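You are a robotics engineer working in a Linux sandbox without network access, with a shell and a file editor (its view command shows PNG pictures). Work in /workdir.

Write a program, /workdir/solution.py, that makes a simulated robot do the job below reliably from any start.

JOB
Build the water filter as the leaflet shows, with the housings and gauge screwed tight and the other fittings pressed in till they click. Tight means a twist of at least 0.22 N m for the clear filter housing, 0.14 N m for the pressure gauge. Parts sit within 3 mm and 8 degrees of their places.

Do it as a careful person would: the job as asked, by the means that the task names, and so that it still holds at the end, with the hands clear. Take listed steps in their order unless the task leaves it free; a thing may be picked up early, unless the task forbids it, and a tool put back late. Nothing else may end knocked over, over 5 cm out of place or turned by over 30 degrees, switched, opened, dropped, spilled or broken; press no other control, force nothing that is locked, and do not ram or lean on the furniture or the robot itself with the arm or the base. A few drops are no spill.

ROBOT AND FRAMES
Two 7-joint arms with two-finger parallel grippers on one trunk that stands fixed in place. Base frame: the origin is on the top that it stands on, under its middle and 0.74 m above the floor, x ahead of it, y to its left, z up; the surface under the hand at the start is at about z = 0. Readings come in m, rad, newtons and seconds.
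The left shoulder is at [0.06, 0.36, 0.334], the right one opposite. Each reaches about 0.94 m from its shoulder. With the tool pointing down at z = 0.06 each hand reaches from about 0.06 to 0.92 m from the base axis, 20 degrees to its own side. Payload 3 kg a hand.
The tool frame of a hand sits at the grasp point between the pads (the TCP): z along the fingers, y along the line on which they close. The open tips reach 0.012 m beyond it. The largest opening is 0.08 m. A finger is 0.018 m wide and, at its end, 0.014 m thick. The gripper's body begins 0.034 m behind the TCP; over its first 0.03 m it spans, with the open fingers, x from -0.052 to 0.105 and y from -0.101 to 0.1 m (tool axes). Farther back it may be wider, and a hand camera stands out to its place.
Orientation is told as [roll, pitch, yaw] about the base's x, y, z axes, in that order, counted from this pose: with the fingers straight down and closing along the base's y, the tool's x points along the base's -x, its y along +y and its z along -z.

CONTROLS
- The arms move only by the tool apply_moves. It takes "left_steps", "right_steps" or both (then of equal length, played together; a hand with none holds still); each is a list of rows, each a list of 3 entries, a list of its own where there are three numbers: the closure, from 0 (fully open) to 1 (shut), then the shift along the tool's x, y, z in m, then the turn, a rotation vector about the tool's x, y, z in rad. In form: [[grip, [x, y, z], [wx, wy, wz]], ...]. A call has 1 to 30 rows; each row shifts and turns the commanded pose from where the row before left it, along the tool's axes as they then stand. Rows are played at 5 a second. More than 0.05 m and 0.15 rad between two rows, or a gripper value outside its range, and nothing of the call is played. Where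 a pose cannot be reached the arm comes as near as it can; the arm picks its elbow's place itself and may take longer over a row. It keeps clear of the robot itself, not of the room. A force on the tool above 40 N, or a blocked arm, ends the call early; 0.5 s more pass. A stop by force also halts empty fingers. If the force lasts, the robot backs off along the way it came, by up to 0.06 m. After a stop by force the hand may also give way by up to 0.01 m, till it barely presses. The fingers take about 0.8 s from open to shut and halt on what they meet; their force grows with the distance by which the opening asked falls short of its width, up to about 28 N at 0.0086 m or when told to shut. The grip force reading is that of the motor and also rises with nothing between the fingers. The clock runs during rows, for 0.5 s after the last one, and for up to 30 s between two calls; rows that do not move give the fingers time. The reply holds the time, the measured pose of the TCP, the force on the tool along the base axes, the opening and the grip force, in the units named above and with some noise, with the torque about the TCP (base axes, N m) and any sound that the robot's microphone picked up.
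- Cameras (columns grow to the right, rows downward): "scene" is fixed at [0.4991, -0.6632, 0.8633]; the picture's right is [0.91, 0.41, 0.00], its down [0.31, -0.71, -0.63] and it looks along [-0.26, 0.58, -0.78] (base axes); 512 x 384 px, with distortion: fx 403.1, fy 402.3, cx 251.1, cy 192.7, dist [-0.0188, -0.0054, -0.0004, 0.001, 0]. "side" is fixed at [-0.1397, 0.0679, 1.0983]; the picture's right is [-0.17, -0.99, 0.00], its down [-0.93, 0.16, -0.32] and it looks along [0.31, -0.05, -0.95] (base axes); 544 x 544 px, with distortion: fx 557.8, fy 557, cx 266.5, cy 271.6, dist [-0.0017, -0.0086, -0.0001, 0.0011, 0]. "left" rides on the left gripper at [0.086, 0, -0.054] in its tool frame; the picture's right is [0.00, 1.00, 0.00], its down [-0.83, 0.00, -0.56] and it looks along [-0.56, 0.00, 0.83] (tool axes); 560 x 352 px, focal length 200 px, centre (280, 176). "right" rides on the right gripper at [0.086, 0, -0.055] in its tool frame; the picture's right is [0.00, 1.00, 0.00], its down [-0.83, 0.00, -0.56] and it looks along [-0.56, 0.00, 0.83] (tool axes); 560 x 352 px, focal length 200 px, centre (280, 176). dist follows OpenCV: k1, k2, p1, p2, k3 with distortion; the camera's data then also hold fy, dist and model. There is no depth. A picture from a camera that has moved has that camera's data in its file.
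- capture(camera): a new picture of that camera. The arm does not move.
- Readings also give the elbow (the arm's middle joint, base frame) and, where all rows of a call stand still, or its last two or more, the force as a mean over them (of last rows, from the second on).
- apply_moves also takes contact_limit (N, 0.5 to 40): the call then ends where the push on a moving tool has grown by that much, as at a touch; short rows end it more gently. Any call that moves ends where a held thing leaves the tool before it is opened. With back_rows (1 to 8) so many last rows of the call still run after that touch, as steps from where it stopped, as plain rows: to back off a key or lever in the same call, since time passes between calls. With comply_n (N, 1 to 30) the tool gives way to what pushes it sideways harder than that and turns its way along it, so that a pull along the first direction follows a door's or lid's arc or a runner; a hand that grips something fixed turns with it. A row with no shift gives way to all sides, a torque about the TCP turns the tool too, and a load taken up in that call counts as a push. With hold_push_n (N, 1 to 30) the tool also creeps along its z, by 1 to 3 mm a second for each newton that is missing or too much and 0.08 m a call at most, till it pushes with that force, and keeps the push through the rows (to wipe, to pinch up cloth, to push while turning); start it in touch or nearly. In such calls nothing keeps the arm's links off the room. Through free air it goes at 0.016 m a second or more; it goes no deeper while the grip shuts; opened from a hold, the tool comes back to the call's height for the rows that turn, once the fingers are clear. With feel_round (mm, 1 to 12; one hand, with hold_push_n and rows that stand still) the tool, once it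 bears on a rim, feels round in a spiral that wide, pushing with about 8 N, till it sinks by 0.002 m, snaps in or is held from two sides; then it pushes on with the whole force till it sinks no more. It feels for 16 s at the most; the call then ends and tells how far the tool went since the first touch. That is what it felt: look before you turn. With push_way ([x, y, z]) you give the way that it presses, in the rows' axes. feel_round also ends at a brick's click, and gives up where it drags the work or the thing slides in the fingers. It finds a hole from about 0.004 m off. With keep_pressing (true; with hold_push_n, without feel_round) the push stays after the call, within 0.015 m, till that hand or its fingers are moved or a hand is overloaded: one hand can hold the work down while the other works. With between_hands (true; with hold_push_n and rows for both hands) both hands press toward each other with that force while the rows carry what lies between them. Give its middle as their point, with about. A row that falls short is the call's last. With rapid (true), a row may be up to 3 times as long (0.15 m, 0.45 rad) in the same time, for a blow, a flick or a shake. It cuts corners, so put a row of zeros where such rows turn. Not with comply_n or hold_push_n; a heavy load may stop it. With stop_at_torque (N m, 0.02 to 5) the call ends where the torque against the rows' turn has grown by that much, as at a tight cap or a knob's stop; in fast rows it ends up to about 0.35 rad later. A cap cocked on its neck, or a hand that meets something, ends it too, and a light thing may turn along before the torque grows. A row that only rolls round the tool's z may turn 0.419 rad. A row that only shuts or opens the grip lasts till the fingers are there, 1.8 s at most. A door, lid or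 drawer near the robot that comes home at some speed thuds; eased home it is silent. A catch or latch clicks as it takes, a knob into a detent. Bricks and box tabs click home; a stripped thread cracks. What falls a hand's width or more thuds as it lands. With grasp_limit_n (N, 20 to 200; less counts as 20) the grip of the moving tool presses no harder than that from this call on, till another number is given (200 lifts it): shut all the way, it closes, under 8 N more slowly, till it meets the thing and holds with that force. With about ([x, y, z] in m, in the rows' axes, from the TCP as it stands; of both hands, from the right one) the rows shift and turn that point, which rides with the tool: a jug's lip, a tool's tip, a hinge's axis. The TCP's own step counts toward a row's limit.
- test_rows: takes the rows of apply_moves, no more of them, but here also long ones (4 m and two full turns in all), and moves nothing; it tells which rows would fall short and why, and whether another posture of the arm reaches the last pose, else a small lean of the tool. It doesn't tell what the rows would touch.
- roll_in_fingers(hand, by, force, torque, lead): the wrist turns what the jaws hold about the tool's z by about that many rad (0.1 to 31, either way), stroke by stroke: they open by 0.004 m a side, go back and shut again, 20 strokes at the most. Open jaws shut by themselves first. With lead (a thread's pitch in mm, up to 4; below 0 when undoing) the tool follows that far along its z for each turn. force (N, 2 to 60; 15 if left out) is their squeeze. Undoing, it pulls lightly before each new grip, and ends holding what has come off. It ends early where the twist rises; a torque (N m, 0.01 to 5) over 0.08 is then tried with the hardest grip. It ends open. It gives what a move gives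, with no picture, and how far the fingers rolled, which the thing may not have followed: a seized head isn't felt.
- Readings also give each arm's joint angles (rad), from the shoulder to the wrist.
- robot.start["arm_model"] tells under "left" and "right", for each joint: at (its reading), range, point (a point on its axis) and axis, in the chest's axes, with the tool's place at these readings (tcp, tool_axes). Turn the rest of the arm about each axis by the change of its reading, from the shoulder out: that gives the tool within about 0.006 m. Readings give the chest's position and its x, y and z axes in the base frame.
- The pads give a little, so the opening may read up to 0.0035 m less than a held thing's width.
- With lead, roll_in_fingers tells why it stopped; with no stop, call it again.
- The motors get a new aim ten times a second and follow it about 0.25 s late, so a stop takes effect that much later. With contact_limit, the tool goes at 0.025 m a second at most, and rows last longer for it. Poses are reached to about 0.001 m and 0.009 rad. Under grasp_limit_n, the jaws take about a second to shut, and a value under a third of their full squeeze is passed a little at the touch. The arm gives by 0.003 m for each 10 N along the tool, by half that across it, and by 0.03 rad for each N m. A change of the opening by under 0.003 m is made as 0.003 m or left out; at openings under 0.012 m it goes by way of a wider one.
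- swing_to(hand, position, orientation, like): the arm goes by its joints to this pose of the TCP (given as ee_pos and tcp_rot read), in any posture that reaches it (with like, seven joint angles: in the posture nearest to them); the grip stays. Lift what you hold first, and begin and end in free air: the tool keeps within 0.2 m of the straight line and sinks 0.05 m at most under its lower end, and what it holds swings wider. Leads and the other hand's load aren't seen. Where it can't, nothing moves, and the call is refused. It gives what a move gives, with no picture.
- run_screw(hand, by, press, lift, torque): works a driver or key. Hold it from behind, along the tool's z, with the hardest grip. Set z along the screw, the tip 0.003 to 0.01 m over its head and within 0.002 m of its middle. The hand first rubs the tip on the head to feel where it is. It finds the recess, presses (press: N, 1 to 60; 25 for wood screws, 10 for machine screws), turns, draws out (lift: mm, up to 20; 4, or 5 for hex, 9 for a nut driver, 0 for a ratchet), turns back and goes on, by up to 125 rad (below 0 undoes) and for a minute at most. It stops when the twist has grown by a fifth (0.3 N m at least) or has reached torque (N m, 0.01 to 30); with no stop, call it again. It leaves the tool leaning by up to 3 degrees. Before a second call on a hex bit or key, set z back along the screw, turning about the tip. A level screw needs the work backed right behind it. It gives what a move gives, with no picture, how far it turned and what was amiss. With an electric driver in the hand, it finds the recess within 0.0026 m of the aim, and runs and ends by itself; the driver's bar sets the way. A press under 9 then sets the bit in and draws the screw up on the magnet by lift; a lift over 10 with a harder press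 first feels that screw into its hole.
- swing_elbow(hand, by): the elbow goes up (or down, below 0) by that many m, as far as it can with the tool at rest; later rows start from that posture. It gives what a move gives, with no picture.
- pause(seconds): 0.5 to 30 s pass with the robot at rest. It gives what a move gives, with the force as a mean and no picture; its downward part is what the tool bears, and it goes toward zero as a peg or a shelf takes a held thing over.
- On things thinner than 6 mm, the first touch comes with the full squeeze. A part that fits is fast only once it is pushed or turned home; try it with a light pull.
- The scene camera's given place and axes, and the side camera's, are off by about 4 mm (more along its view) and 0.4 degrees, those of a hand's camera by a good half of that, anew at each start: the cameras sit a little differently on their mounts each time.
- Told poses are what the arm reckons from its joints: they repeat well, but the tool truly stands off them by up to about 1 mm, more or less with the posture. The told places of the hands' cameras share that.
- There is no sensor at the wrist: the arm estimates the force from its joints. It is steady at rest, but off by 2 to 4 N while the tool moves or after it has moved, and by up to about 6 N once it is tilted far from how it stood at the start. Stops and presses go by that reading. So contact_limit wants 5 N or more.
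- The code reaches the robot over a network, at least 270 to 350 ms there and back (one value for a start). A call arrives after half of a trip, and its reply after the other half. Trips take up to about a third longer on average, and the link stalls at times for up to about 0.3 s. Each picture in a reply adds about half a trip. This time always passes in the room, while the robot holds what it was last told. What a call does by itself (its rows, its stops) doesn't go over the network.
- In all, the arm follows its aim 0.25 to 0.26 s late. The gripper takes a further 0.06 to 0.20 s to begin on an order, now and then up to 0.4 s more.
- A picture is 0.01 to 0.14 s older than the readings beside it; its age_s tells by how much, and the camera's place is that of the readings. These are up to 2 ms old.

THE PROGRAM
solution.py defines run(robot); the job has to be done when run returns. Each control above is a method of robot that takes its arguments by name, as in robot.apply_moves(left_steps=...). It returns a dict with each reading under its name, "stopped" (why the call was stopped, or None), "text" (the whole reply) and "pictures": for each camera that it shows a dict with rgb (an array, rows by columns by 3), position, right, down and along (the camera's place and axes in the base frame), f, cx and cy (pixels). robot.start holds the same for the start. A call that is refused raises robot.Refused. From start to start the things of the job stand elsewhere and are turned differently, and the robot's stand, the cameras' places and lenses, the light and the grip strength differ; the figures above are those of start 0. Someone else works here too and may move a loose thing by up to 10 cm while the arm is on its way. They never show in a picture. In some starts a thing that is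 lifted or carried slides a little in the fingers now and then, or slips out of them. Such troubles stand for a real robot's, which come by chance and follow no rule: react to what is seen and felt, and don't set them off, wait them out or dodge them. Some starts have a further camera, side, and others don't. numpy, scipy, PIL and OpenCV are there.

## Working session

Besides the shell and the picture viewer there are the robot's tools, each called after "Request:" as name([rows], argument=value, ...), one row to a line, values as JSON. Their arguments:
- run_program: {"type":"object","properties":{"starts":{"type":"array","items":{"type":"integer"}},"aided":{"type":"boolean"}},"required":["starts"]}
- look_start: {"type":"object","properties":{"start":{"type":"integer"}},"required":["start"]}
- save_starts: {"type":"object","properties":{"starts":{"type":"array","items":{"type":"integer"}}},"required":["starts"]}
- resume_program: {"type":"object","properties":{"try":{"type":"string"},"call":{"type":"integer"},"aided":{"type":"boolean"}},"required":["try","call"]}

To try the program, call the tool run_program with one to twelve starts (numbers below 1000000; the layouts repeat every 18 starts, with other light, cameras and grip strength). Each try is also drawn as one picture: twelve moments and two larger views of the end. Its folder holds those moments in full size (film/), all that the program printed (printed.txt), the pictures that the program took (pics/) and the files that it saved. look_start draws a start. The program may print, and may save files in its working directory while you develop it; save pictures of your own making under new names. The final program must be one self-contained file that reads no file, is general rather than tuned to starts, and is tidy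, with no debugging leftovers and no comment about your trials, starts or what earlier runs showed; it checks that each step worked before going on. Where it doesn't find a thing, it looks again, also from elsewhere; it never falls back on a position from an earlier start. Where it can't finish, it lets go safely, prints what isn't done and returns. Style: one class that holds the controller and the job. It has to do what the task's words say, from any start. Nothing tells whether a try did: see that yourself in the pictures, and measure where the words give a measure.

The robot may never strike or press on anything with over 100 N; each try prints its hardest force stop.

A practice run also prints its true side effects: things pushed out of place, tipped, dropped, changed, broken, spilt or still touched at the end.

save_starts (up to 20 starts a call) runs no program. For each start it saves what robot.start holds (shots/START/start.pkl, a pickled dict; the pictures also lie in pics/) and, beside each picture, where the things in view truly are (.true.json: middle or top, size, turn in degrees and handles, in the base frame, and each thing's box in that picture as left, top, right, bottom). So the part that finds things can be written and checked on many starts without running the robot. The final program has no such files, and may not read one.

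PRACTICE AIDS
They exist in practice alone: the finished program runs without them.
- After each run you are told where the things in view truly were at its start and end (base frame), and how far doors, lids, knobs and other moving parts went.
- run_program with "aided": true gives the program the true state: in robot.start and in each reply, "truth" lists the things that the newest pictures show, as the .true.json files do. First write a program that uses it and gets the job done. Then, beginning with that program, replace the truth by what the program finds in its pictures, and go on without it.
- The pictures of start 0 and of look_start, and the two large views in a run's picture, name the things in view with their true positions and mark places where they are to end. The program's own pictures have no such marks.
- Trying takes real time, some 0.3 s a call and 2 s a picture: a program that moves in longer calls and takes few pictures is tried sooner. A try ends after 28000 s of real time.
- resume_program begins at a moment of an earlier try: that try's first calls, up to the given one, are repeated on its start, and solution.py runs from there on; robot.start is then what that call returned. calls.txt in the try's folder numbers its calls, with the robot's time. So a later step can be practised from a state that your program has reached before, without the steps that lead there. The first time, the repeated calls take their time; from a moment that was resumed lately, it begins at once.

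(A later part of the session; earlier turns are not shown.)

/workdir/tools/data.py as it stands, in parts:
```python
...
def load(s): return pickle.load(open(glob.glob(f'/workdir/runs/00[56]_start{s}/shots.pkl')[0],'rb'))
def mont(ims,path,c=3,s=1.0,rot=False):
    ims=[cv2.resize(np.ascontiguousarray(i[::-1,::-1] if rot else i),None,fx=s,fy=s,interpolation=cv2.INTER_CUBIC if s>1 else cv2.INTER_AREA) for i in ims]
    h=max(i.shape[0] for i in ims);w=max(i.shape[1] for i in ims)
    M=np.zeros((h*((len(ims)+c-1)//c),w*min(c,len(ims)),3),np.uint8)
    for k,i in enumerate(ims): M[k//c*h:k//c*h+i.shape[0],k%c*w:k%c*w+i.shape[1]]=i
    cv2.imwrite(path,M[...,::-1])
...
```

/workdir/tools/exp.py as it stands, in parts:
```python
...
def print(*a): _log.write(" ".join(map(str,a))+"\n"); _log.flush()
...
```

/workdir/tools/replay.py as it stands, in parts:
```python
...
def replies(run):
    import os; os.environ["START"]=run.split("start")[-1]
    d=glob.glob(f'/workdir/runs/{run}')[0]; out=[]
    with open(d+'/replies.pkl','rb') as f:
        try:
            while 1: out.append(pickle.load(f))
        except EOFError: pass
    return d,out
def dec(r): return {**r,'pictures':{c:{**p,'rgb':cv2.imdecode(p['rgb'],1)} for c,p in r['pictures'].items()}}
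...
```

```bash
cd /workdir; cat src/32_colour.py src/34_search.py
```

```text
# ---------------------------------------------------------------- colours

# Mean and spread of warmth (red over blue), greenness and lightness, all as logarithms.
TONES = {
    "wood": ((0.53, 0.06, 0.0), (0.10, 0.035, 0.30)),
    "white": ((0.0, 0.0, 0.55), (0.06, 0.03, 0.38)),
    "cream": ((0.23, 0.07, 0.25), (0.07, 0.03, 0.50)),
    "clear": ((-0.33, 0.02, 0.45), (0.09, 0.03, 0.30)),
    "grey": ((-0.23, -0.01, -0.2), (0.06, 0.03, 0.22)),
    "black": ((-0.17, -0.03, -0.9), (0.14, 0.04, 0.45)),
    "azure": ((-0.55, 0.0, -0.15), (0.10, 0.03, 0.28)),
    "blue": ((-1.1, 0.02, -0.15), (0.22, 0.07, 0.45)),
    "red": ((1.0, -0.47, -0.3), (0.28, 0.13, 0.50)),
    "orange": ((0.97, -0.04, -0.15), (0.17, 0.05, 0.35)),
    "green": ((-0.23, 0.46, -0.1), (0.12, 0.10, 0.50)),
}
TONE_LOW, TONE_STEP, TONE_BINS = np.float32([-1.4, -0.6, -1.3]), np.float32([0.025, 0.0125, 0.1]), (110, 92, 23)


def tone_table():
    """For each colour, how likely a pixel of each tone belongs to it; the last entry is for unseen pixels."""
    grid = np.indices(TONE_BINS).reshape(3, -1).T * TONE_STEP + TONE_LOW
    odds = {name: (1 + np.sum(((grid - mean) / spread) ** 2, 1) / 12) ** -7.5 / np.prod(spread) ** 0.5
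            for name, (mean, spread) in TONES.items()}
    total = sum(odds.values()) + 0.05
    odds["blue"] = odds["blue"] * np.clip(-0.5 - 1.4 * grid[:, 0], 0, 1)
    odds["black"] = odds["black"] + 0.7 * odds["grey"]
    odds["steel"] = odds["white"] + odds["black"] + odds["clear"] + 0.5 * odds["cream"]
    return {name: np.float32(np.append(share / total, 0)) for name, share in odds.items()}


TONE_TABLE = tone_table()
UNSEEN = int(np.prod(TONE_BINS))


def colour_cast(warmth, greenness, weight):
    """The shift of warmth and greenness that best explains the pixels as table, boards and white things."""
    span, step = (np.arange(-40, 41), np.arange(-20, 21)), TONE_STEP[:2]
    counts = np.histogram2d(warmth.ravel() / step[0], greenness.ravel() / step[1], weights=weight.ravel(),
                            bins=(np.arange(-56.5, 57), np.arange(-28.5, 29)))[0]
    grid = np.stack(np.meshgrid(*span, indexing="ij"), -1) * step
    likely = sum(np.exp(-0.5 * np.sum(((grid - TONES[name][0][:2]) / TONES[name][1][:2]) ** 2, -1)) * share
                 for name, share in (("white", 1), ("wood", 0.6), ("azure", 0.6), ("grey", 0.3)))
    fit = cv2.matchTemplate(np.float32(counts), np.float32(np.log1p(likely / 0.05)), cv2.TM_CCORR)
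    return (np.unravel_index(fit.argmax(), fit.shape) - np.array([16, 8])) * step


def tone_map(view):
    """Each pixel's entry in the tone table. Lightness is told against the table top round about."""
    def blurred(image):
        small = cv2.resize(np.float32(image), None, fx=1 / 16, fy=1 / 16, interpolation=cv2.INTER_AREA)
        return cv2.GaussianBlur(small, (0, 0), 4) + 0.01 * small.mean() + 1e-9

    def near(name):
        (warm, green, _), (spread, _, _) = TONES[name]
        return (np.abs(warmth - warm) < 1.4 * spread) & (np.abs(greenness - green) < 0.06)

    red, green, blue = cv2.split(np.log(view.rgb + 2))
    light = (red + green + blue) / 3 - math.log(140)
    warmth, greenness = red - blue + 0.09 * light, green - (red + blue) / 2
    weight = ((view.rgb.max(2) < 245) * (2 - view.free))[::4, ::4]
    cast_warmth, cast_greenness = colour_cast(warmth[::4, ::4], greenness[::4, ::4], weight)
    warmth, greenness = warmth - float(cast_warmth), greenness - float(cast_greenness)
    known = {name: near(name) * view.free * share for name, share in (("wood", 1), ("azure", 1), ("white", 0.05))}
    usual = blurred(sum(mask * (light - TONES[name][0][2]) for name, mask in known.items()))
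    light -= cv2.resize(usual / blurred(sum(known.values())), light.shape[::-1])
    bins = [np.int32((value - low) / step + 0.5)
            for value, low, step in zip((warmth, greenness, light), TONE_LOW, TONE_STEP)]
    return np.where(view.free > 0, np.ravel_multi_index(bins, TONE_BINS, mode="clip"), UNSEEN).astype(np.int32)


def tones_at(view, points):
    pixels = np.int32(project(view, points).clip(0, np.array(view.tones.shape[::-1]) - 1) + 0.5)
    return view.tones[pixels[..., 1], pixels[..., 0]]


# --------------------------------------------------------- finding things

CLEAR_SCORE = {"base": 1.5, "leaflet": 1.6, "grey board": 1.3, "blue board": 1.45, "spout": 1.45, "elbow": 1.5}
PLAIN = ("white", "steel", "black")
MOUNT_DOUBT = (0.003, 0.003)


def grain_map(view):
    """How strongly, and along which doubled angle, edges run near each pixel."""
    xx, yy, xy = (cv2.transform(a * b, np.ones((1, 3))) for a, b in
                  ((view.slope_x, view.slope_x), (view.slope_y, view.slope_y), (view.slope_x, view.slope_y)))
    scale = view.free / (1.3 * cv2.GaussianBlur(xx + yy, (0, 0), 2.5) + 2 * view.faint ** 2)
    return cv2.GaussianBlur(cv2.merge([(yy - xx) * scale, -2 * xy * scale]), (0, 0), 1.2)


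def read_view(picture, mount, tool, opening):
    view = make_view(picture, mount, tool, opening)
    view.tones, view.grain = tone_map(view), grain_map(view)
    return view


@functools.lru_cache(None)
def probes(kind):
    """A few points of a thing's faces, edges and axes, enough to rate many poses quickly."""
    shape = SHAPES[kind]
    faces = skin(shape, 400)
    colours, picks, weights = np.array(faces.colours), [], []
    for colour in sorted(set(faces.colours) - {None}):
        own = np.flatnonzero(colours == colour)
        share = len(own) / len(colours)
        chosen = own[np.unique(np.linspace(0, len(own) - 1, 8 + int(90 * share)).astype(int))]
        picks += list(chosen)
        weights += [(share + 0.18) / len(chosen)] * len(chosen)
    main = "white" if kind == "gauge" else max(set(colours[picks]), key=list(colours).count)
    stride = 1 + (len(shape.points) + 2 * len(shape.side_rod)) // 110
    rims, side_rod = shape.points[::stride], shape.side_rod[::stride]
    ways = np.array([way for way in itertools.product((-1, 0, 1), repeat=3) if any(way)])
    open_to = np.array([cast(shape, shape.middle + way, rims - shape.middle - way, 0.15 * MM).min(1) > 1 for way in ways])
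    return Record(points=faces.points[picks], normals=faces.normals[picks], weights=np.array(weights) / sum(weights),
                  colours=colours[picks], main_colour=main, hull=np.vstack([faces.points[::4], rims]), rims=rims,
                  rim_ways=shape.tangents[::stride], ways=ways / np.linalg.norm(ways, axis=1)[:, None], open_to=open_to,
                  spine=shape.start[side_rod] + shape.axis[side_rod] * shape.side_height[::stride, None], side_rod=side_rod)


def rate_poses(kind, poses, views):
    """How well the colours and edges of the views agree with the thing at each pose; about 1 at best."""
    shape, probe = SHAPES[kind], probes(kind)
    total, weight = np.zeros(len(poses)), np.full(len(poses), 1e-6)
    tangents = np.float32(np.vstack([probe.rim_ways] + [shape.axis[probe.side_rod]] * 2).T)
    for view in views:
        height, width = view.tones.shape
        seen = inverse(camera_pose(view))[:3] @ poses
        eyes = np.float32(-np.einsum("nij,ni->nj", seen[:, :, :3], seen[:, :, 3]))
        turns, shifts = np.split(np.float32(lens_of(view) @ seen), [3], axis=2)

        def places(points):
            x, y, z = (turns @ np.float32(points) + shifts).transpose(1, 0, 2)
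            x, y = x / np.maximum(z, 1e-3), y / np.maximum(z, 1e-3)
            return x, y, np.int32(y.clip(0, height - 1) + 0.5) * width + np.int32(x.clip(0, width - 1) + 0.5)

        tones = view.tones.ravel()[places(probe.points.T)[2]]
        facing = np.maximum(eyes @ probe.normals.T - np.sum(probe.points * probe.normals, 1), 0) * probe.weights
        match = np.empty(tones.shape, np.float32)
        for colour in set(probe.colours):
            match[:, probe.colours == colour] = TONE_TABLE[colour][tones[:, probe.colours == colour]]
        shown = facing * (tones != UNSEEN) / (facing.sum(1, keepdims=True) + 1e-9)

        across = np.cross(shape.axis, eyes[:, None] - shape.start)
        across = (across * (shape.radius / (np.linalg.norm(across, axis=2) + 1e-9))[..., None])[:, probe.side_rod]
        edges = np.concatenate([np.broadcast_to(probe.rims, (len(poses),) + probe.rims.shape),
                                probe.spine + across, probe.spine - across], 1)
        x, y, index = places(edges.transpose(0, 2, 1))
        dx, dy, dz = (turns @ tangents).transpose(1, 0, 2)
        dx, dy = dx - x * dz, dy - y * dz
        run = np.hypot(dx, dy) + 1e-9
        grain = view.grain.reshape(-1, 2)[index]
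        along = (grain[..., 0] * (dx * dx - dy * dy) + grain[..., 1] * 2 * dx * dy) / run ** 2
        run[:, :len(probe.rims)] *= probe.open_to[np.argmax((eyes - shape.middle) @ probe.ways.T, 1)]

        nearness = 1 / np.linalg.norm(eyes - shape.middle, axis=1).clip(0.15) ** 2
        run /= run.sum(1, keepdims=True)
        total += nearness * (0.5 * np.sum(shown * match, 1) + np.sum(run * along, 1))
        weight += nearness * (0.1 + 0.9 * np.maximum(shown.sum(1), 0.9 * np.sum(run * view.free.ravel()[index], 1)))
    return total / weight


def floor_under(points, things):
    """The height of the base's deck for points over it, else that of the table."""
    bases = [thing for thing in things if thing.kind == "base"]
    return DECK * MM * (room_round(bases, points * (1, 1, 0) + 0.02 * Z, 0.005) < 0.005)


def twins_of(kind, things):
    """The middles of the known things that could be taken for one of this kind."""
    return [middle_of(thing) for thing in things if thing.kind == kind or {thing.kind, kind} == set(SOCKETS)]


def patches(kind, views, low, high, others):
    """Yields clusters of points at which the views agree on the thing's main colour, the likeliest first."""
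    reach, colour = SHAPES[kind].reach, probes(kind).main_colour
    step, top = max(0.003, reach / 15), 1.6 * min(reach, 0.06)
    heights = np.arange(0.005, top + DECK * MM * (kind not in FURNITURE), top / 8)
    columns, rows = np.int32((np.subtract(high, low)[:2]) / step) + 1
    spots = np.stack(np.meshgrid(low[0] + step * np.arange(columns), low[1] + step * np.arange(rows), heights), -1)
    bulky = ("housing", "leaflet", *COLLARS) + ("base",) * (colour in PLAIN)
    hulls = [carry(thing.pose, probes(thing.kind).hull) for thing in others if thing.kind in bulky]
    tally = np.zeros((rows, columns, len(heights), 2), np.float32)
    for view in views:
        bare = view.free.copy()
        for corners in hulls:
            corners = corners[local(camera_pose(view), corners)[:, 2] > 0.03]
            if len(corners):
                cv2.fillConvexPoly(bare, cv2.convexHull(np.int32(project(view, corners))), 0)
        camera = lens_of(view) @ inverse(camera_pose(view))[:3]
        image = cv2.merge([TONE_TABLE[colour][view.tones] * bare, bare])
        for k, height in enumerate(heights):
            plane = camera @ np.array([[step, 0, low[0]], [0, step, low[1]], [0, 0, height], [0, 0, 1]])
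            tally[:, :, k] += cv2.warpPerspective(image, plane, (columns, rows), flags=cv2.WARP_INVERSE_MAP | cv2.INTER_LINEAR)
    votes = (tally[..., 0] / (tally[..., 1] + 0.5)) ** 2
    likely = votes > 0.05
    votes[likely] *= room_round([t for t in others if "board" not in t.kind], spots[likely]) > 0.004
    votes[likely] *= spots[likely][:, 2] < floor_under(spots[likely], others) + top
    for twin in twins_of(kind, others):
        votes *= np.linalg.norm(spots[..., :2] - twin[:2], axis=3) > (0.14 if kind in SOCKETS else 0.04)
    wider = cv2.getStructuringElement(cv2.MORPH_ELLIPSE, (2 * int(1.1 * reach / step) + 1,) * 2)
    peaks = cv2.morphologyEx(cv2.GaussianBlur(votes, (0, 0), 0.25 * reach / step), cv2.MORPH_TOPHAT, wider).max(2)
    while peaks.max() > 0.005:
        away = np.linalg.norm(spots[..., 0, :2] - spots[np.unravel_index(peaks.argmax(), peaks.shape)][0, :2], axis=2)
        peaks[away < reach] = 0
        yield spots[away < 0.8 * reach].reshape(-1, 3), votes[away < 0.8 * reach].ravel().astype(float) ** 2 + 1e-9


def scatter(kind, spots, votes, count, others, dice):
    """Random poses of a thing at rest that pass through the spots."""
    probe = probes(kind)
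    yaw, spin = dice.uniform(-math.pi, math.pi, (2, count))
    draw = dice.random(count) * (kind not in FURNITURE)
    tilt = np.where(draw < 0.25, 0, np.where(draw < 0.65, math.pi / 2, np.arccos(dice.uniform(-1, 1, count))))
    spin = np.where(draw < 0.65, np.sign(spin) * tilt, spin)
    yaw = yaw / 5 - math.pi / 2 if kind in FURNITURE and kind != "base" else yaw
    poses = np.tile(np.eye(4), (count, 1, 1))
    poses[:, :3, :3] = Rotation.from_euler("ZYZ", np.column_stack([yaw, tilt, spin])).as_matrix()
    anchors = dice.choice(probe.points[probe.colours == probe.main_colour], (12, count)).mean(0)
    through = dice.choice(spots, (12, count), p=votes / votes.sum()).mean(0)
    poses[:, :3, 3] = through - np.einsum("nij,nj->ni", poses[:, :3, :3], anchors)
    poses[:, 2, 3] += floor_under(through, others) + dice.uniform(0, 0.016, count) - foot_of(kind, poses)
    poses[:, 2, 3] *= kind not in FURNITURE
    return poses


def foot_of(kind, poses):
    return (poses[..., 2, :3] @ probes(kind).hull.T).min(-1) + poses[..., 2, 3]


def landmarks(kind, poses):
    """Points of a thing that tell its poses apart, whatever its turn about a round axis."""
    shape = SHAPES[kind]
    ways = [Z, -Z] + [X] * (kind not in ROUND)
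    return (poses[:, :3, :3] @ (shape.middle + 0.7 * shape.reach * np.array(ways)).T + poses[:, :3, 3:]).reshape(len(poses), -1)


def climb(kind, poses, rate, dice, keep=15, rounds=11):
    """Improves the best of the poses by ever smaller random steps. Gives a few unlike ones, the best first."""
    shape, flat = SHAPES[kind], kind in FURNITURE
    scores = rate(poses)
    for stage in np.linspace(0, 1, rounds):
        marks, open_scores, best = landmarks(kind, poses), scores.copy(), []
        while len(best) < keep * 0.2 ** stage and np.isfinite(open_scores.max()):
            best.append(open_scores.argmax())
            open_scores[np.linalg.norm(marks - marks[best[-1]], axis=1) < 0.6 * shape.reach] = -np.inf
        poses, scores = poses[best], scores[best]
        if stage == 1:
            return poses
        young = np.repeat(poses, 14 * keep // max(len(poses), keep // 3), 0)
        steps = 0.25 * 0.25 ** stage * dice.standard_t(3, (len(young), 6)) * (dice.random((len(young), 6)) < 0.6)
        steps *= (0.08, 0.08, 0, 0, 0, 0.5) if flat else np.append(shape.half.clip(0.012, 0.04), (1.3, 1.3, 1.3))
        change = np.tile(np.eye(4), (len(young), 1, 1))
        change[:, :3, :3] = Rotation.from_rotvec(steps[:, 3:]).as_matrix()
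        pivots = dice.choice(probes(kind).points, (2, len(young))).mean(0)
        change[:, :3, 3] = steps[:, :3] + pivots - np.einsum("nij,nj->ni", change[:, :3, :3], pivots)
        young = young @ change
        poses, scores = np.concatenate([poses, young]), np.concatenate([scores, rate(young)])


def leeway(shift, spin, axes=np.eye(3)):
    """How far a pose may be off: metres along and radians about the given axes."""
    return np.kron(np.eye(2), axes) * np.concatenate([np.ones(3) * shift, np.ones(3) * spin])


def refine(sightings, spreads=(2.5, 2, 1.5, 1, 1), mounts=()):
    """Moves things, and camera mounts, within their leeway till their outlines lie on the pictures' edges.

    A sighting is a view and a thing with shape, pose, leeway and screens. Each thing is also given
    `fit`, the share of its outline that lies on an edge, and `shown`, the length of that outline.
    """
    things = list({id(thing): thing for _, thing in sightings}.values())
    columns = {id(item): 6 * k + np.arange(6) for k, item in enumerate(things + list(mounts))}
    moved = np.zeros(6 * len(columns))
    for spread in spreads:
        stiffness, pull = np.eye(len(moved)), -moved
        for thing in things:
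            thing.fit, thing.shown = 0.0, 1e-9
        for view, thing in sightings:
            points, pixels, normals = trace(view, thing.shape, thing.pose, thing.screens)
            if len(points) < 4:
                continue
            offsets, clear = find_edges(view, pixels, normals, spread)
            rates, camera = pixel_rates(view, points, normals), camera_pose(view)
            slopes = np.hstack([rates, np.cross(points - carry(thing.pose, thing.shape.middle), rates)]) @ thing.leeway
            index = columns[id(thing)]
            if id(view.mount) in columns:
                turning = np.cross(points - camera[:3, 3], rates)
                slopes = np.hstack([slopes, -np.hstack([rates, turning]) @ leeway(*MOUNT_DOUBT, camera[:3, :3])])
                index = np.concatenate([index, columns[id(view.mount)]])
            weights = clear / (1 + (offsets / (0.6 * spread)) ** 2) ** 2 / (0.5 + spread) ** 2 * min(1, 150 / len(points))
            stiffness[np.ix_(index, index)] += slopes.T @ (slopes * weights[:, None])
            pull[index] += slopes.T @ (weights * offsets)
            zoom = np.linalg.norm(rates, axis=1) * MM
            thing.fit += np.sum(zoom * clear / (1 + (offsets / (0.8 + 0.3 * zoom)) ** 4))
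            thing.shown += zoom.sum()
        step = np.linalg.solve(stiffness, pull)
        moved += step
        for thing in things:
            change = thing.leeway @ step[columns[id(thing)]]
            thing.pose = shifted(turned(thing.pose, turn(change[3:]), carry(thing.pose, thing.shape.middle)), change[:3])
            thing.fit /= thing.shown
        for mount in mounts:
            change = leeway(*MOUNT_DOUBT) @ step[columns[id(mount)]]
            mount.error = mount.error @ frame(change[:3], turn(change[3:]))


def make_thing(kind, pose, play=None, screens=()):
    return Record(kind=kind, shape=SHAPES[kind], pose=pose, leeway=play, screens=list(screens), fit=0.0, shown=0.0)


def middle_of(thing):
    return carry(thing.pose, thing.shape.middle)


def room_round(things, points, enough=0.03):
    """Distances from points to the nearest of the things, as far as they are under `enough`."""
    room = np.full(len(points), enough)
    for thing in things:
        own = local(thing.pose, points)
        near = np.flatnonzero(np.all(np.abs(own - thing.shape.middle) < thing.shape.half + enough, 1))
        if len(near):
            room[near] = np.minimum(room[near], clearance(thing.shape, own[near]))
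    return room


def best_views(views, place, count=5):
    ranked = sorted(views, key=lambda view: length(camera_pose(view)[:3, 3] - place) + (not in_sight(view, place[None])[0]))
    return ranked[:count]


def socket_feet(kind, things):
    """Where the foot of a fitting is when it stands in one of the boards' sockets."""
    stem, radius = STEMS.get(kind, (0, 0))
    return [carry(thing.pose, np.array([x, y, top - stem]) * MM) for thing in things
            for x, y, top, bore in SOCKETS.get(thing.kind, ()) if 0 < bore - radius < 1]


def likely_poses(kind, things, dice):
    """Guesses for the things whose colour alone does not give them away."""
    if kind == "leaflet":
        return [frame((x, y, 0), turn(yaw * Z)) for x, y, yaw in dice.uniform((0.45, -0.2, -1.75), (0.75, 0.3, -1.4), (600, 3))]
    return [frame(foot, turn(spin * Z) @ turn(0.06 * Y)) for foot in socket_feet(kind, things)
            for spin in np.arange(0, 2 * math.pi, 0.1) if kind == "spout"]


def resting(kind, others):
    """A rating of how natural poses are for a thing at rest, and the leeway that it has there."""
    feet = np.reshape(socket_feet(kind, others), (-1, 1, 3))
    twins = np.reshape(twins_of(kind, others), (-1, 1, 3))
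    apart = 0.22 if kind in SOCKETS else 0.02 if kind == "ring" else 0.045

    def natural(poses):
        foot, middles = foot_of(kind, poses), poses[:, :3, :3] @ SHAPES[kind].middle + poses[:, :3, 3]
        floor, upright = floor_under(middles, others), poses[:, 2, 2] > 0.98
        afloat = np.clip(foot - floor - 0.018, 0, 0.005) + np.maximum(-0.002 - foot, 0)
        averted = (poses[:, 0, 1] < 0.7) * (kind in FURNITURE[1:])
        propped = (middles[:, 2] > floor + 0.04) * ~upright * (kind == "spout")
        socketed = np.exp(-np.sum((poses[:, :3, 3] - feet) ** 2, 2) / 0.003 ** 2).sum(0) * upright
        taken = np.sum(np.linalg.norm(middles - twins, axis=2) < apart, 0)
        return 0.03 * (poses[:, 2, 2] > 0.99) + 0.3 * socketed - 0.4 * propped - 20 * afloat - averted - taken

    return natural, leeway((0.01, 0.01, 0), 0.05 * Z) if kind in FURNITURE else leeway(0.004, 0.15)


def settle(kind, poses, views, others, dice, prior=None):
    """The thing at the best pose to be reached from the guesses, with a `score` of about 1 if it is there."""
    def rate(poses):
        return rate_poses(kind, poses, views) + natural(poses)

    natural, play = prior or resting(kind, others)
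    views = best_views(views, carry(poses.mean(0), SHAPES[kind].middle), 10 if kind == "leaflet" else 5)
    found = [make_thing(kind, pose, play, others) for pose in climb(kind, poses, rate, dice)]
    for thing in found:
        refine([(view, thing) for view in views])
        overlap = np.mean(room_round(others, carry(thing.pose, probes(kind).hull)) < -0.003)
        halo = middle_of(thing) + 1.2 * thing.shape.reach * np.array([level(k * math.pi / 8) for k in range(16)])
        alike = np.mean([TONE_TABLE[probes(kind).main_colour][tones_at(view, halo)] for view in views])
        evidence = rate(thing.pose[None])[0] + thing.fit - 0.4 * alike
        thing.score = evidence / CLEAR_SCORE.get(kind, 1.75) - min(0.3, 2 * overlap)
    return max(found, key=lambda thing: thing.score)


def search(kind, views, low, high, others, dice, hints=(), tries=6):
    """Looks for a thing within an area, first at the hinted poses. Gives the best match, or None."""
    found = [settle(kind, np.array(hints), views, others, dice)] if len(hints) else []
    for spots, votes in itertools.islice(patches(kind, views, low, high, others), tries):
        if any(thing.score > 0.9 for thing in found):
            break
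        found.append(settle(kind, scatter(kind, spots, votes, 600, others, dice), views, others, dice))
    best = max(found, key=lambda thing: thing.score, default=None)
    if best:
        again = scatter(kind, middle_of(best)[None], np.ones(1), 900 if best.score < 1 else 200, others, dice)
        flips = [best.pose @ turned(np.eye(4), turn(math.pi * axis), best.shape.middle + slide * MM * Z)
                 for axis in ([Z] if kind in FURNITURE else [X, Y, Z, unit(X + Z), unit(X - Z)])
                 for slide in (-14, -9, -4, 0, 4)]
        best = settle(kind, np.concatenate([again, flips, [best.pose]]), views, others, dice)
    return best


def pad_sighting(view):
    """The open fingers in their own camera's picture: they show how that camera sits on its mount."""
    pads = Record(shape=PAD_LINES, pose=view.tool, leeway=leeway(1e-4, 0), screens=[])
    return Record(**{**vars(view), "free": np.ones_like(view.free)}), pads


def table_edge(views, origin, outward, span):
    """How far from the origin the wooden top ends in one direction, judged over a strip to the left of that line."""
    steps = np.arange(0, 0.6, 0.004)
    spots = origin + steps[:, None, None] * outward + np.linspace(0, span, 40)[:, None] * np.cross(Z, outward)
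    tones = np.array([tones_at(view, spots) for view in views])
    wooden = (TONE_TABLE["wood"] + TONE_TABLE["orange"])[tones] - 0.3 * (tones != UNSEEN)
    return steps[np.argmax(np.cumsum(wooden.sum((0, 2))))]
```

```bash
cd /workdir/tools; export OMP_NUM_THREADS=1; grep capture ../runs/023_start133/log.txt | head -16 | awk '{printf "%s ",$1}'; echo; grep capture ../runs/023_start140/log.txt | head -16 | awk '{printf "%s ",$1}'; cat pics.py snap.py t_snap.py
```

```text
6 8 10 12 14 16 18 20 22 24 26 28 31 33 35 37 
6 8 10 12 14 16 18 20 22 24 26 28 31 33 35 37 """pics.py RUN call[:x0,y0,x1,y1] ... : montage of a run's pictures by my call numbers"""
import sys; from replay import *; from data import mont
d,R=replies(sys.argv[1]); ims=[]
for a in sys.argv[2:]:
    n,_,box=a.partition(':'); im=list(dec(R[int(n)][2])['pictures'].values())[0]['rgb']
    if box: x0,y0,x1,y1=map(int,box.split(',')); im=im[y0:y1,x0:x1]
    im=np.clip(im*(245/np.percentile(im,99.5)),0,255).astype(np.uint8); k=560/im.shape[1]
    ims.append(cv2.putText(cv2.resize(im,None,fx=k,fy=k,interpolation=cv2.INTER_CUBIC),n,(4,16),0,.6,(255,0,255),2))
mont(ims,'/tmp/p.png',2 if len(ims)<5 else 3)
"""snap.py RUN call : replays and pickles the builder's state to /tmp/snap_RUN_call.pkl ; load with get(RUN,call) (current src)"""
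import sys,os,pickle
from replay import *
def get(run,call):
    f=f'/tmp/snap_{run}_{call}.pkl'
    if not os.path.exists(f):
        G=replay(run,call); b=G['_D'].b; print('replayed to',G['_D'].calls,list(G.get('L',{}))[-6:])
        d={k:v for k,v in vars(b).items() if k!='robot'}; d['state']={**d['state'],'pictures':{}}
        for t in d['things']+d['missing']+[a.part for a in d['arms'] if a.part]: t.screens=[]
        pickle.dump(d,open(f,'wb'))
    import lib; G=vars(lib)
    if 'FilterBuilder' not in G: exec(compile(open('/workdir/src/60_builder.py').read(),'/workdir/src/60_builder.py','exec'),G)
    b=G['FilterBuilder'].__new__(G['FilterBuilder']); vars(b).update(pickle.load(open(f,'rb')))
    for t in b.things+b.missing+[a.part for a in b.arms if a.part]: t.shape=G['SHAPES'][t.kind]
    return b
from snap import get
import lib,time,sys
from lib import *
np.set_printoptions(suppress=True,precision=2,linewidth=200)
def st(s): return f"{s.arm.name} {(s.tool[:3,3]*1000).round()} tilt{angle_between(s.tool[:3,2],-Z)/DEG:.0f} op{s.opening*1000:.0f} c{s.cost:.1f}" if hasattr(s,'tool') else 'held'
for a in sys.argv[1:]:
    run,call=a.split('@'); b=get(run,int(call)); step=next(s for s in b.steps if not s.done); b.tries_in_hand=0; [x.failures.clear() for x in b.arms]
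    b.nudge=lambda *a: print('nudge'); b.set_down_here=lambda *a: print('set down'); t=time.time()
    try: m=b.choose_move(step,2)
    except (LookupError,RuntimeError) as e: print(a,e); continue
    print(a,m.part.kind,'up',m.part.pose[2,:3],st(m.take),'->',st(m.put),m.put.final,m.put.part[2],m.put.depth,'w%.0f'%(m.put.grip.width*1e3),'%.0fs'%(time.time()-t))
    arm=m.put.arm; pts=np.vstack([HAND_POINTS,finger_points(b.read(arm,'opening'))]+([local(arm.grip.pose,probes(arm.part.kind).hull)] if arm.part else []))
    w=plan_way(b.scene(),arm.chain,Record(tool=b.tool(arm),posture=b.read(arm,'joint angles')),m.put if arm.part else m.take,pts,arm.idle_twin,b.dice); print('  way',w.cost,[(r.tool[:3,3]*1e3).round() for r in getattr(w,'rungs',[])])
```

```bash
cd /workdir/tools; export OMP_NUM_THREADS=1; cat > /tmp/a.py <<'E'
from replay import *; from data import mont
ims=[]
for run in ('023_start133','023_start140'):
    d,R=replies(run)
    for n in (24,26,31): ims.append(list(dec(R[n][2])['pictures'].values())[0]['rgb'])
mont(ims,'/tmp/p.png',3)
E
python < /tmp/a.py
```

```text
(no output)
```

View /tmp/p.png

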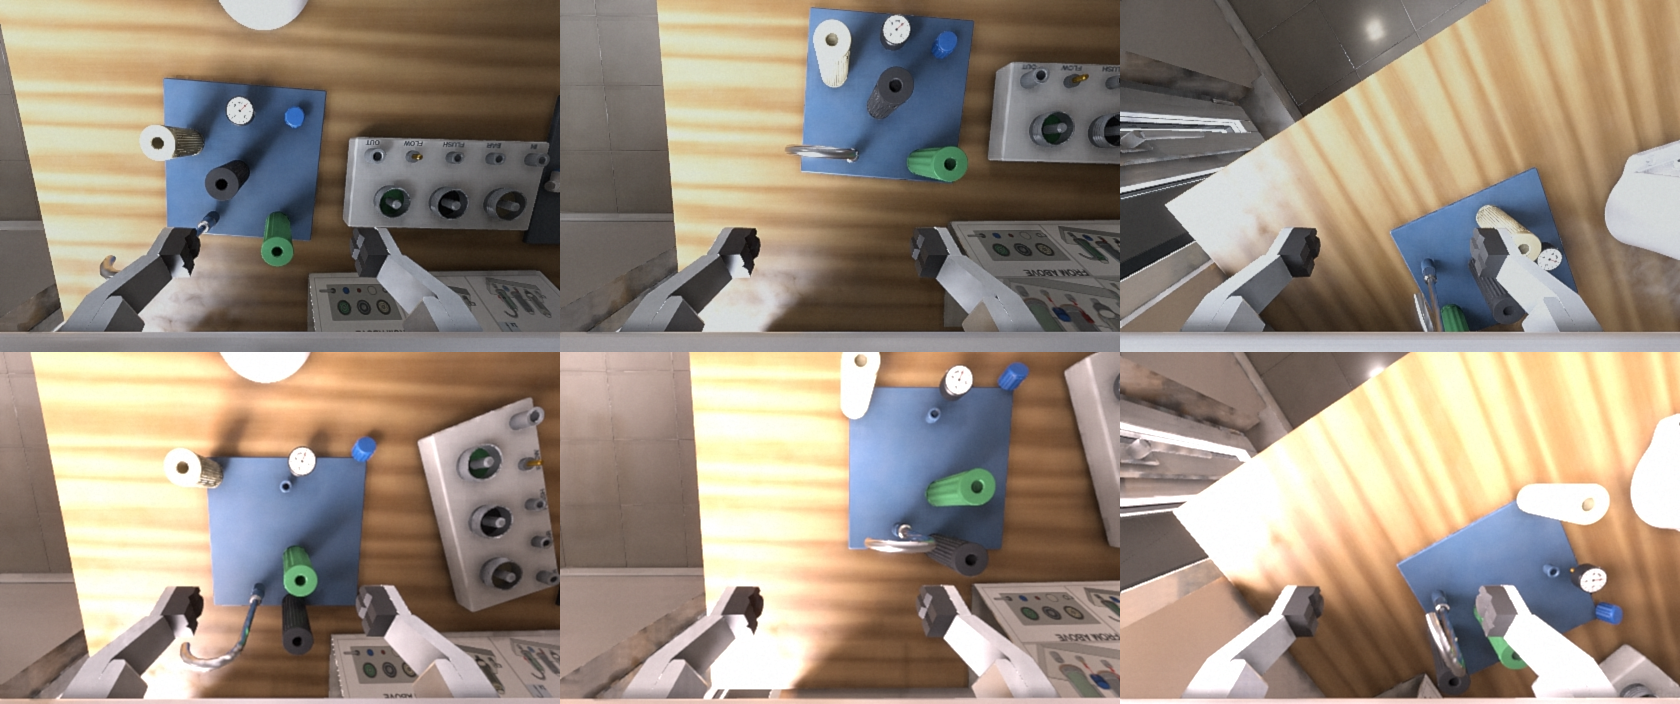

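```bash
cd /workdir/tools; export OMP_NUM_THREADS=1; cat ../src/30_vision.py; cat t_find.py; cat data.py | head -40; cat > /tmp/a.py <<'E'
from replay import *; from data import mont
import glob
for d in sorted(glob.glob('/workdir/runs/0[12]*')):
    run=d.split('/')[-1]
    if run<'018' or run[:3]=='022': continue
    out=[]
    try: f=open(d+'/replies.pkl','rb')
    except: continue
    R=[pickle.load(f) for _ in range(29)]
    s=run[:3]+' '+run[9:]
    for n in (14,26):
        im=list(dec(R[n][2])['pictures'].values())[0]['rgb']; b=cv2.blur(im,(5,5)).reshape(-1,3)
        s+=f' | {b.max(0)} med {np.median(b):.0f} sat {np.mean(b[:,1]>b[:,1].max()-6):.2f}'
    print(s)
E
python < /tmp/a.py
```

```text
# --------------------------------------------------------- pictures, edges

def camera_pose(view):
    """Where a picture was taken from: the told pose with the camera's found mounting error."""
    return view.told @ view.mount.error


def project(view, points):
    seen = local(camera_pose(view), points)
    return seen[..., :2] / np.maximum(seen[..., 2:], 1e-3) * view.focal + view.centre


def lens_of(view):
    return np.array([[view.focal, 0, view.centre[0]], [0, view.focal, view.centre[1]], [0, 0, 1]])


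def sample(image, pixels):
    pixels = np.asarray(pixels, np.float32)
    grid = pixels.reshape(len(pixels), -1, 2)
    values = cv2.remap(image, grid, None, cv2.INTER_LINEAR, borderMode=cv2.BORDER_CONSTANT)
    return values.reshape(pixels.shape[:-1] + image.shape[2:])


def in_sight(view, points, screens=()):
    """Which points lie in the picture, not behind the fingers or the given things."""
    shown = sample(view.free, project(view, points)) > 0.99
    eye = camera_pose(view)[:3, 3]
    for shape, pose in ((thing.shape, thing.pose) for thing in screens):
        rays, to_middle = points[shown] - eye, carry(pose, shape.middle) - eye
        along = np.clip(rays @ to_middle / np.sum(rays ** 2, 1), 0, 1)
        if len(rays) and np.linalg.norm(rays * along[:, None] - to_middle, axis=1).min() < shape.reach:
            shown[shown] = cast(shape, local(pose, eye), rays @ pose[:3, :3], 0.5 * MM).min(1) > 0.985
    return shown


def trace(view, shape, pose, screens=()):
    """The shown outline of a shape: its points, their pixels, and the outline's normals in the picture."""
    points, tangents, shown = outline(shape, local(pose, camera_pose(view)[:3, 3]))
    points, tangents = carry(pose, points[shown]), tangents[shown] @ pose[:3, :3].T
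    if len(points):
        shown = in_sight(view, points, screens)
        points, tangents = points[shown], tangents[shown]
    pixels = project(view, points)
    run = project(view, points + 1e-4 * tangents) - pixels
    return points, pixels, run[:, ::-1] * (1, -1) / (np.linalg.norm(run, axis=1, keepdims=True) + 1e-12)


def find_edges(view, pixels, normals, spread):
    """Offsets in pixels to the likeliest edge along each normal, and how clear that edge is (0 to 1)."""
    steps = np.arange(-math.ceil(5 * spread) - 3, math.ceil(5 * spread) + 4) * 0.5
    line = pixels[:, None] + steps[None, :, None] * normals[:, None]
    slope_x, slope_y = sample(view.slope_x, line), sample(view.slope_y, line)
    nx, ny = normals[:, None, :1], normals[:, None, 1:]
    across = np.linalg.norm(slope_x * nx + slope_y * ny, axis=2)
    along = np.linalg.norm(slope_y * nx - slope_x * ny, axis=2)
    before, here, after = across[:, :-2], across[:, 1:-1], across[:, 2:]
    faint = sample(view.faint, pixels)[:, None]
    clear = here ** 2 / (here ** 2 + faint ** 2 + 4 * along[:, 1:-1] ** 2) * ((here >= before) & (here > after))
    best = np.argmax(clear * here ** 0.3 * np.exp(-0.5 * (steps[1:-1] / spread) ** 2), axis=1)
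    pick = np.arange(len(pixels)), best
    shift = 0.25 * (before[pick] - after[pick]) / np.minimum(before[pick] - 2 * here[pick] + after[pick], -1e-9)
    return steps[1:-1][best] + np.clip(shift, -0.25, 0.25), clear[pick]


def pixel_rates(view, points, normals):
    """How far outline points move along their normals, in pixels, for each metre that they are shifted."""
    camera = camera_pose(view)
    seen = local(camera, points)
    depth = seen[:, 2:]
    rates = np.hstack([normals, -np.sum(normals * seen[:, :2], 1, keepdims=True) / depth]) * view.focal / depth
    return rates @ camera[:3, :3].T


def make_view(picture, mount, tool, opening):
    """A hand camera's picture with its slopes and the mask of what the gripper leaves free."""
    axes = Rotation.from_matrix(np.column_stack([picture[k] for k in ("right", "down", "along")])).as_matrix()
    rgb = np.asarray(picture["rgb"], np.float32)
    smooth = cv2.GaussianBlur(rgb, (0, 0), 0.7)
    view = Record(told=frame(picture["position"], axes), mount=mount, tool=tool, opening=opening, rgb=smooth,
                  focal=picture["f"], centre=np.array([picture["cx"], picture["cy"]]) - 0.5, maps={},
                  slope_x=cv2.Scharr(smooth, -1, 1, 0) / 32, slope_y=cv2.Scharr(smooth, -1, 0, 1) / 32)
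    grain = np.percentile(np.linalg.norm(view.slope_x, axis=2), 30)
    view.faint = (2.0 * grain + 0.3 + 0.012 * cv2.GaussianBlur(rgb.mean(2), (0, 0), 3)).astype(np.float32)
    free = np.ones(rgb.shape[:2], np.uint8)
    for box in finger_blocks(opening) + PALM:
        pixels = project(view, carry(tool @ box.pose, CORNERS * box.half))
        cv2.fillConvexPoly(free, cv2.convexHull(np.clip(pixels, -4000, 4000).astype(np.int32)), 0)
    free = cv2.erode(free, np.ones((2 * mount.doubt + 1,) * 2, np.uint8))
    free[:3] = free[-3:] = free[:, :3] = free[:, -3:] = 0
    view.free = free.astype(np.float32)
    return view
"""t_find.py range [seed] [runs]: the builder's survey on recorded pictures (005/006 by layout, or the given runs)"""
import sys,time,glob,os
from lib import *
import replay
G={}
for f in sorted(glob.glob('/workdir/src/[1-6]*.py')): exec(compile(open(f).read(),f,'exec'),G)
NAMES={'grey board':'grey parts','blue board':'blue parts'}
def shots_of(s):
    if isinstance(s,int): d=load(s); return d['start'],[(x['pic'],x['read']) for x in d['shots']]
    R=replay.replies(s)[1]; out=[]
    for n,k,r in R[:60]:
        if n=='capture': out.append((list(replay.dec(r)['pictures'].values())[0],last))
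        else: last=r
    return R[0][2],out[:12]
def one(s,seed):
    start,shots=shots_of(s); b=G['FilterBuilder'](Record(start=start)); b.dice=np.random.default_rng(seed); it=iter(shots); t0=time.time()
    lay=s if isinstance(s,int) else int(s.split('start')[1])%18
    def snap(arm): p,b.state=next(it); return p,arm.mount,b.tool(arm),float(b.read(arm,'opening'))
    b.snapshot=snap; b.glide=lambda *a,**k:0; line=''
    try: b.survey(0)
    except RuntimeError as e: line+=' '+str(e)
    T=truth(lay); used=[]; mid=middle_of
    for t in b.things[1:]:
        c=min([c for c in T if NAMES.get(t.kind,t.kind) in c['name'] and not any(u['name']==c['name'] and length(np.subtract(u['centre'],c['centre']))<.02 for u in used)],key=lambda c:length(c['centre']-mid(t))); used.append(c)
        e=length(c['centre']-mid(t))*1000,angle_between(t.pose[:3,2],Z)/DEG-c['tilt'],wrap(azimuth_of(t.pose[:3,0])-c['yaw']*DEG)/DEG*(t.shape.reach>.12)
        if t.kind in TWO_ENDED: e=e[0],min(abs(e[1]),abs(180-e[1]-2*c['tilt'])),0
        if e[0]>4+2*(t.kind=='spout') or 8<abs(e[1]) or abs(e[2])>3: line+=f' BAD:{t.kind}[{t.score:.2f} d%.0f t%.0f y%.0f]'%e
        elif t.score<0.85: line+=f' {t.kind} {t.score:.2f}'
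    print(s,f'{time.time()-t0:.0f}s',line,*['MISSING:'+t.kind for t in b.missing],flush=True)
    if isinstance(s,int) and os.environ.get('SAVE'): pickle.dump([(k.kind,k.pose) for k in b.things[1:]],open(f'/workdir/view/found{s}.pkl','wb'))
if __name__=='__main__':
    runs=sorted(os.path.basename(d) for d in glob.glob('/workdir/runs/'+sys.argv[3])) if len(sys.argv)>3 else None
    r=eval(sys.argv[1])
    for s in (runs[bool(r[0])::2] if runs else r): one(s,int(sys.argv[2]) if len(sys.argv)>2 else 0)
import pickle,glob,numpy as np,cv2
def load(s): return pickle.load(open(glob.glob(f'/workdir/runs/00[56]_start{s}/shots.pkl')[0],'rb'))
def mont(ims,path,c=3,s=1.0,rot=False):
    ims=[cv2.resize(np.ascontiguousarray(i[::-1,::-1] if rot else i),None,fx=s,fy=s,interpolation=cv2.INTER_CUBIC if s>1 else cv2.INTER_AREA) for i in ims]
    h=max(i.shape[0] for i in ims);w=max(i.shape[1] for i in ims)
    M=np.zeros((h*((len(ims)+c-1)//c),w*min(c,len(ims)),3),np.uint8)
    for k,i in enumerate(ims): M[k//c*h:k//c*h+i.shape[0],k%c*w:k%c*w+i.shape[1]]=i
    cv2.imwrite(path,M[...,::-1])
def truth(s):
    d=load(s); th={}
    for sh in d['shots']:
        for t in sh['truth']: th[(t['name'],tuple(np.round(t['centre'],2)))]=t
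    return list(th.values())
018 1 | [255 253 246] med 55 sat 0.00 | [255 255 255] med 176 sat 0.15
018 12 | [254 255 255] med 54 sat 0.00 | [255 255 255] med 132 sat 0.09
018 13 | [195 185 185] med 49 sat 0.00 | [255 255 255] med 126 sat 0.01
018 15 | [217 194 201] med 60 sat 0.00 | [255 255 254] med 122 sat 0.02
018 16 | [242 227 221] med 44 sat 0.00 | [233 236 238] med 121 sat 0.00
018 2 | [255 254 254] med 73 sat 0.00 | [255 255 255] med 132 sat 0.08
018 7 | [98 91 96] med 42 sat 0.00 | [248 250 249] med 120 sat 0.00
018 8 | [236 237 239] med 48 sat 0.00 | [229 241 246] med 91 sat 0.05
019 0 | [234 236 238] med 63 sat 0.00 | [255 255 255] med 142 sat 0.02
019 10 | [152 128 124] med 51 sat 0.00 | [255 255 255] med 129 sat 0.05
019 11 | [179 176 180] med 72 sat 0.00 | [243 242 245] med 114 sat 0.00
019 14 | [143 138 149] med 59 sat 0.00 | [216 221 211] med 87 sat 0.00
019 17 | [182 176 172] med 47 sat 0.00 | [255 255 255] med 118 sat 0.00
019 3 | [254 254 255] med 56 sat 0.00 | [254 248 246] med 109 sat 0.03
019 4 | [255 254 252] med 66 sat 0.00 | [234 227 221] med 110 sat 0.00
019 5 | [227 207 197] med 56 sat 0.00 | [253 254 254] med 115 sat 0.00
019 6 | [172 164 156] med 59 sat 0.00 | [241 237 230] med 97 sat 0.00
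019 9 | [230 230 232] med 65 sat 0.00 | [255 255 255] med 118 sat 0.03
020 100 | [131 136 141] med 59 sat 0.00 | [243 247 249] med 108 sat 0.02
020 101 | [127 123 118] med 56 sat 0.00 | [255 255 255] med 133 sat 0.02
020 102 | [222 228 235] med 55 sat 0.00 | [255 254 255] med 117 sat 0.05
020 103 | [255 255 255] med 70 sat 0.00 | [215 216 217] med 114 sat 0.00
020 104 | [211 198 192] med 54 sat 0.00 | [241 242 244] med 111 sat 0.01
020 105 | [177 157 163] med 72 sat 0.00 | [239 218 214] med 118 sat 0.03
020 106 | [218 214 212] med 52 sat 0.00 | [236 221 224] med 114 sat 0.01
020 90 | [242 241 241] med 70 sat 0.00 | [255 255 255] med 138 sat 0.05
020 91 | [238 243 248] med 48 sat 0.00 | [255 251 250] med 152 sat 0.00
020 92 | [255 250 245] med 62 sat 0.00 | [255 248 241] med 125 sat 0.00
020 97 | [160 158 159] med 53 sat 0.00 | [255 255 255] med 96 sat 0.03
020 98 | [227 212 206] med 77 sat 0.00 | [250 239 235] med 128 sat 0.02
021 108 | [219 221 223] med 62 sat 0.00 | [230 238 242] med 117 sat 0.00
021 110 | [255 255 247] med 59 sat 0.00 | [246 245 248] med 116 sat 0.00
021 111 | [255 255 255] med 59 sat 0.00 | [255 255 255] med 153 sat 0.21
021 112 | [255 255 255] med 63 sat 0.00 | [255 255 255] med 137 sat 0.07
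021 113 | [192 199 202] med 63 sat 0.00 | [255 255 255] med 122 sat 0.07
021 114 | [208 210 211] med 64 sat 0.00 | [255 255 255] med 123 sat 0.01
021 117 | [246 246 247] med 64 sat 0.00 | [255 255 255] med 130 sat 0.00
021 118 | [158 154 158] med 66 sat 0.00 | [255 255 255] med 134 sat 0.01
021 119 | [168 144 150] med 60 sat 0.00 | [255 255 255] med 123 sat 0.02
021 125 | [232 236 239] med 49 sat 0.00 | [255 255 255] med 120 sat 0.09
023 108 | [230 231 232] med 62 sat 0.00 | [230 238 242] med 117 sat 0.00
023 114 | [205 207 208] med 63 sat 0.00 | [255 255 255] med 123 sat 0.01
023 126 | [214 203 193] med 60 sat 0.00 | [255 255 255] med 109 sat 0.16
023 127 | [243 241 239] med 55 sat 0.00 | [255 255 255] med 112 sat 0.01
023 133 | [185 184 198] med 78 sat 0.00 | [222 225 226] med 107 sat 0.03
023 134 | [211 207 199] med 55 sat 0.00 | [255 255 255] med 137 sat 0.03
023 138 | [251 249 247] med 59 sat 0.00 | [255 255 255] med 149 sat 0.12
023 139 | [254 251 249] med 57 sat 0.00 | [255 255 255] med 157 sat 0.09
023 140 | [170 172 182] med 69 sat 0.00 | [255 255 255] med 143 sat 0.15
023 141 | [157 144 147] med 64 sat 0.00 | [255 255 255] med 134 sat 0.02
```

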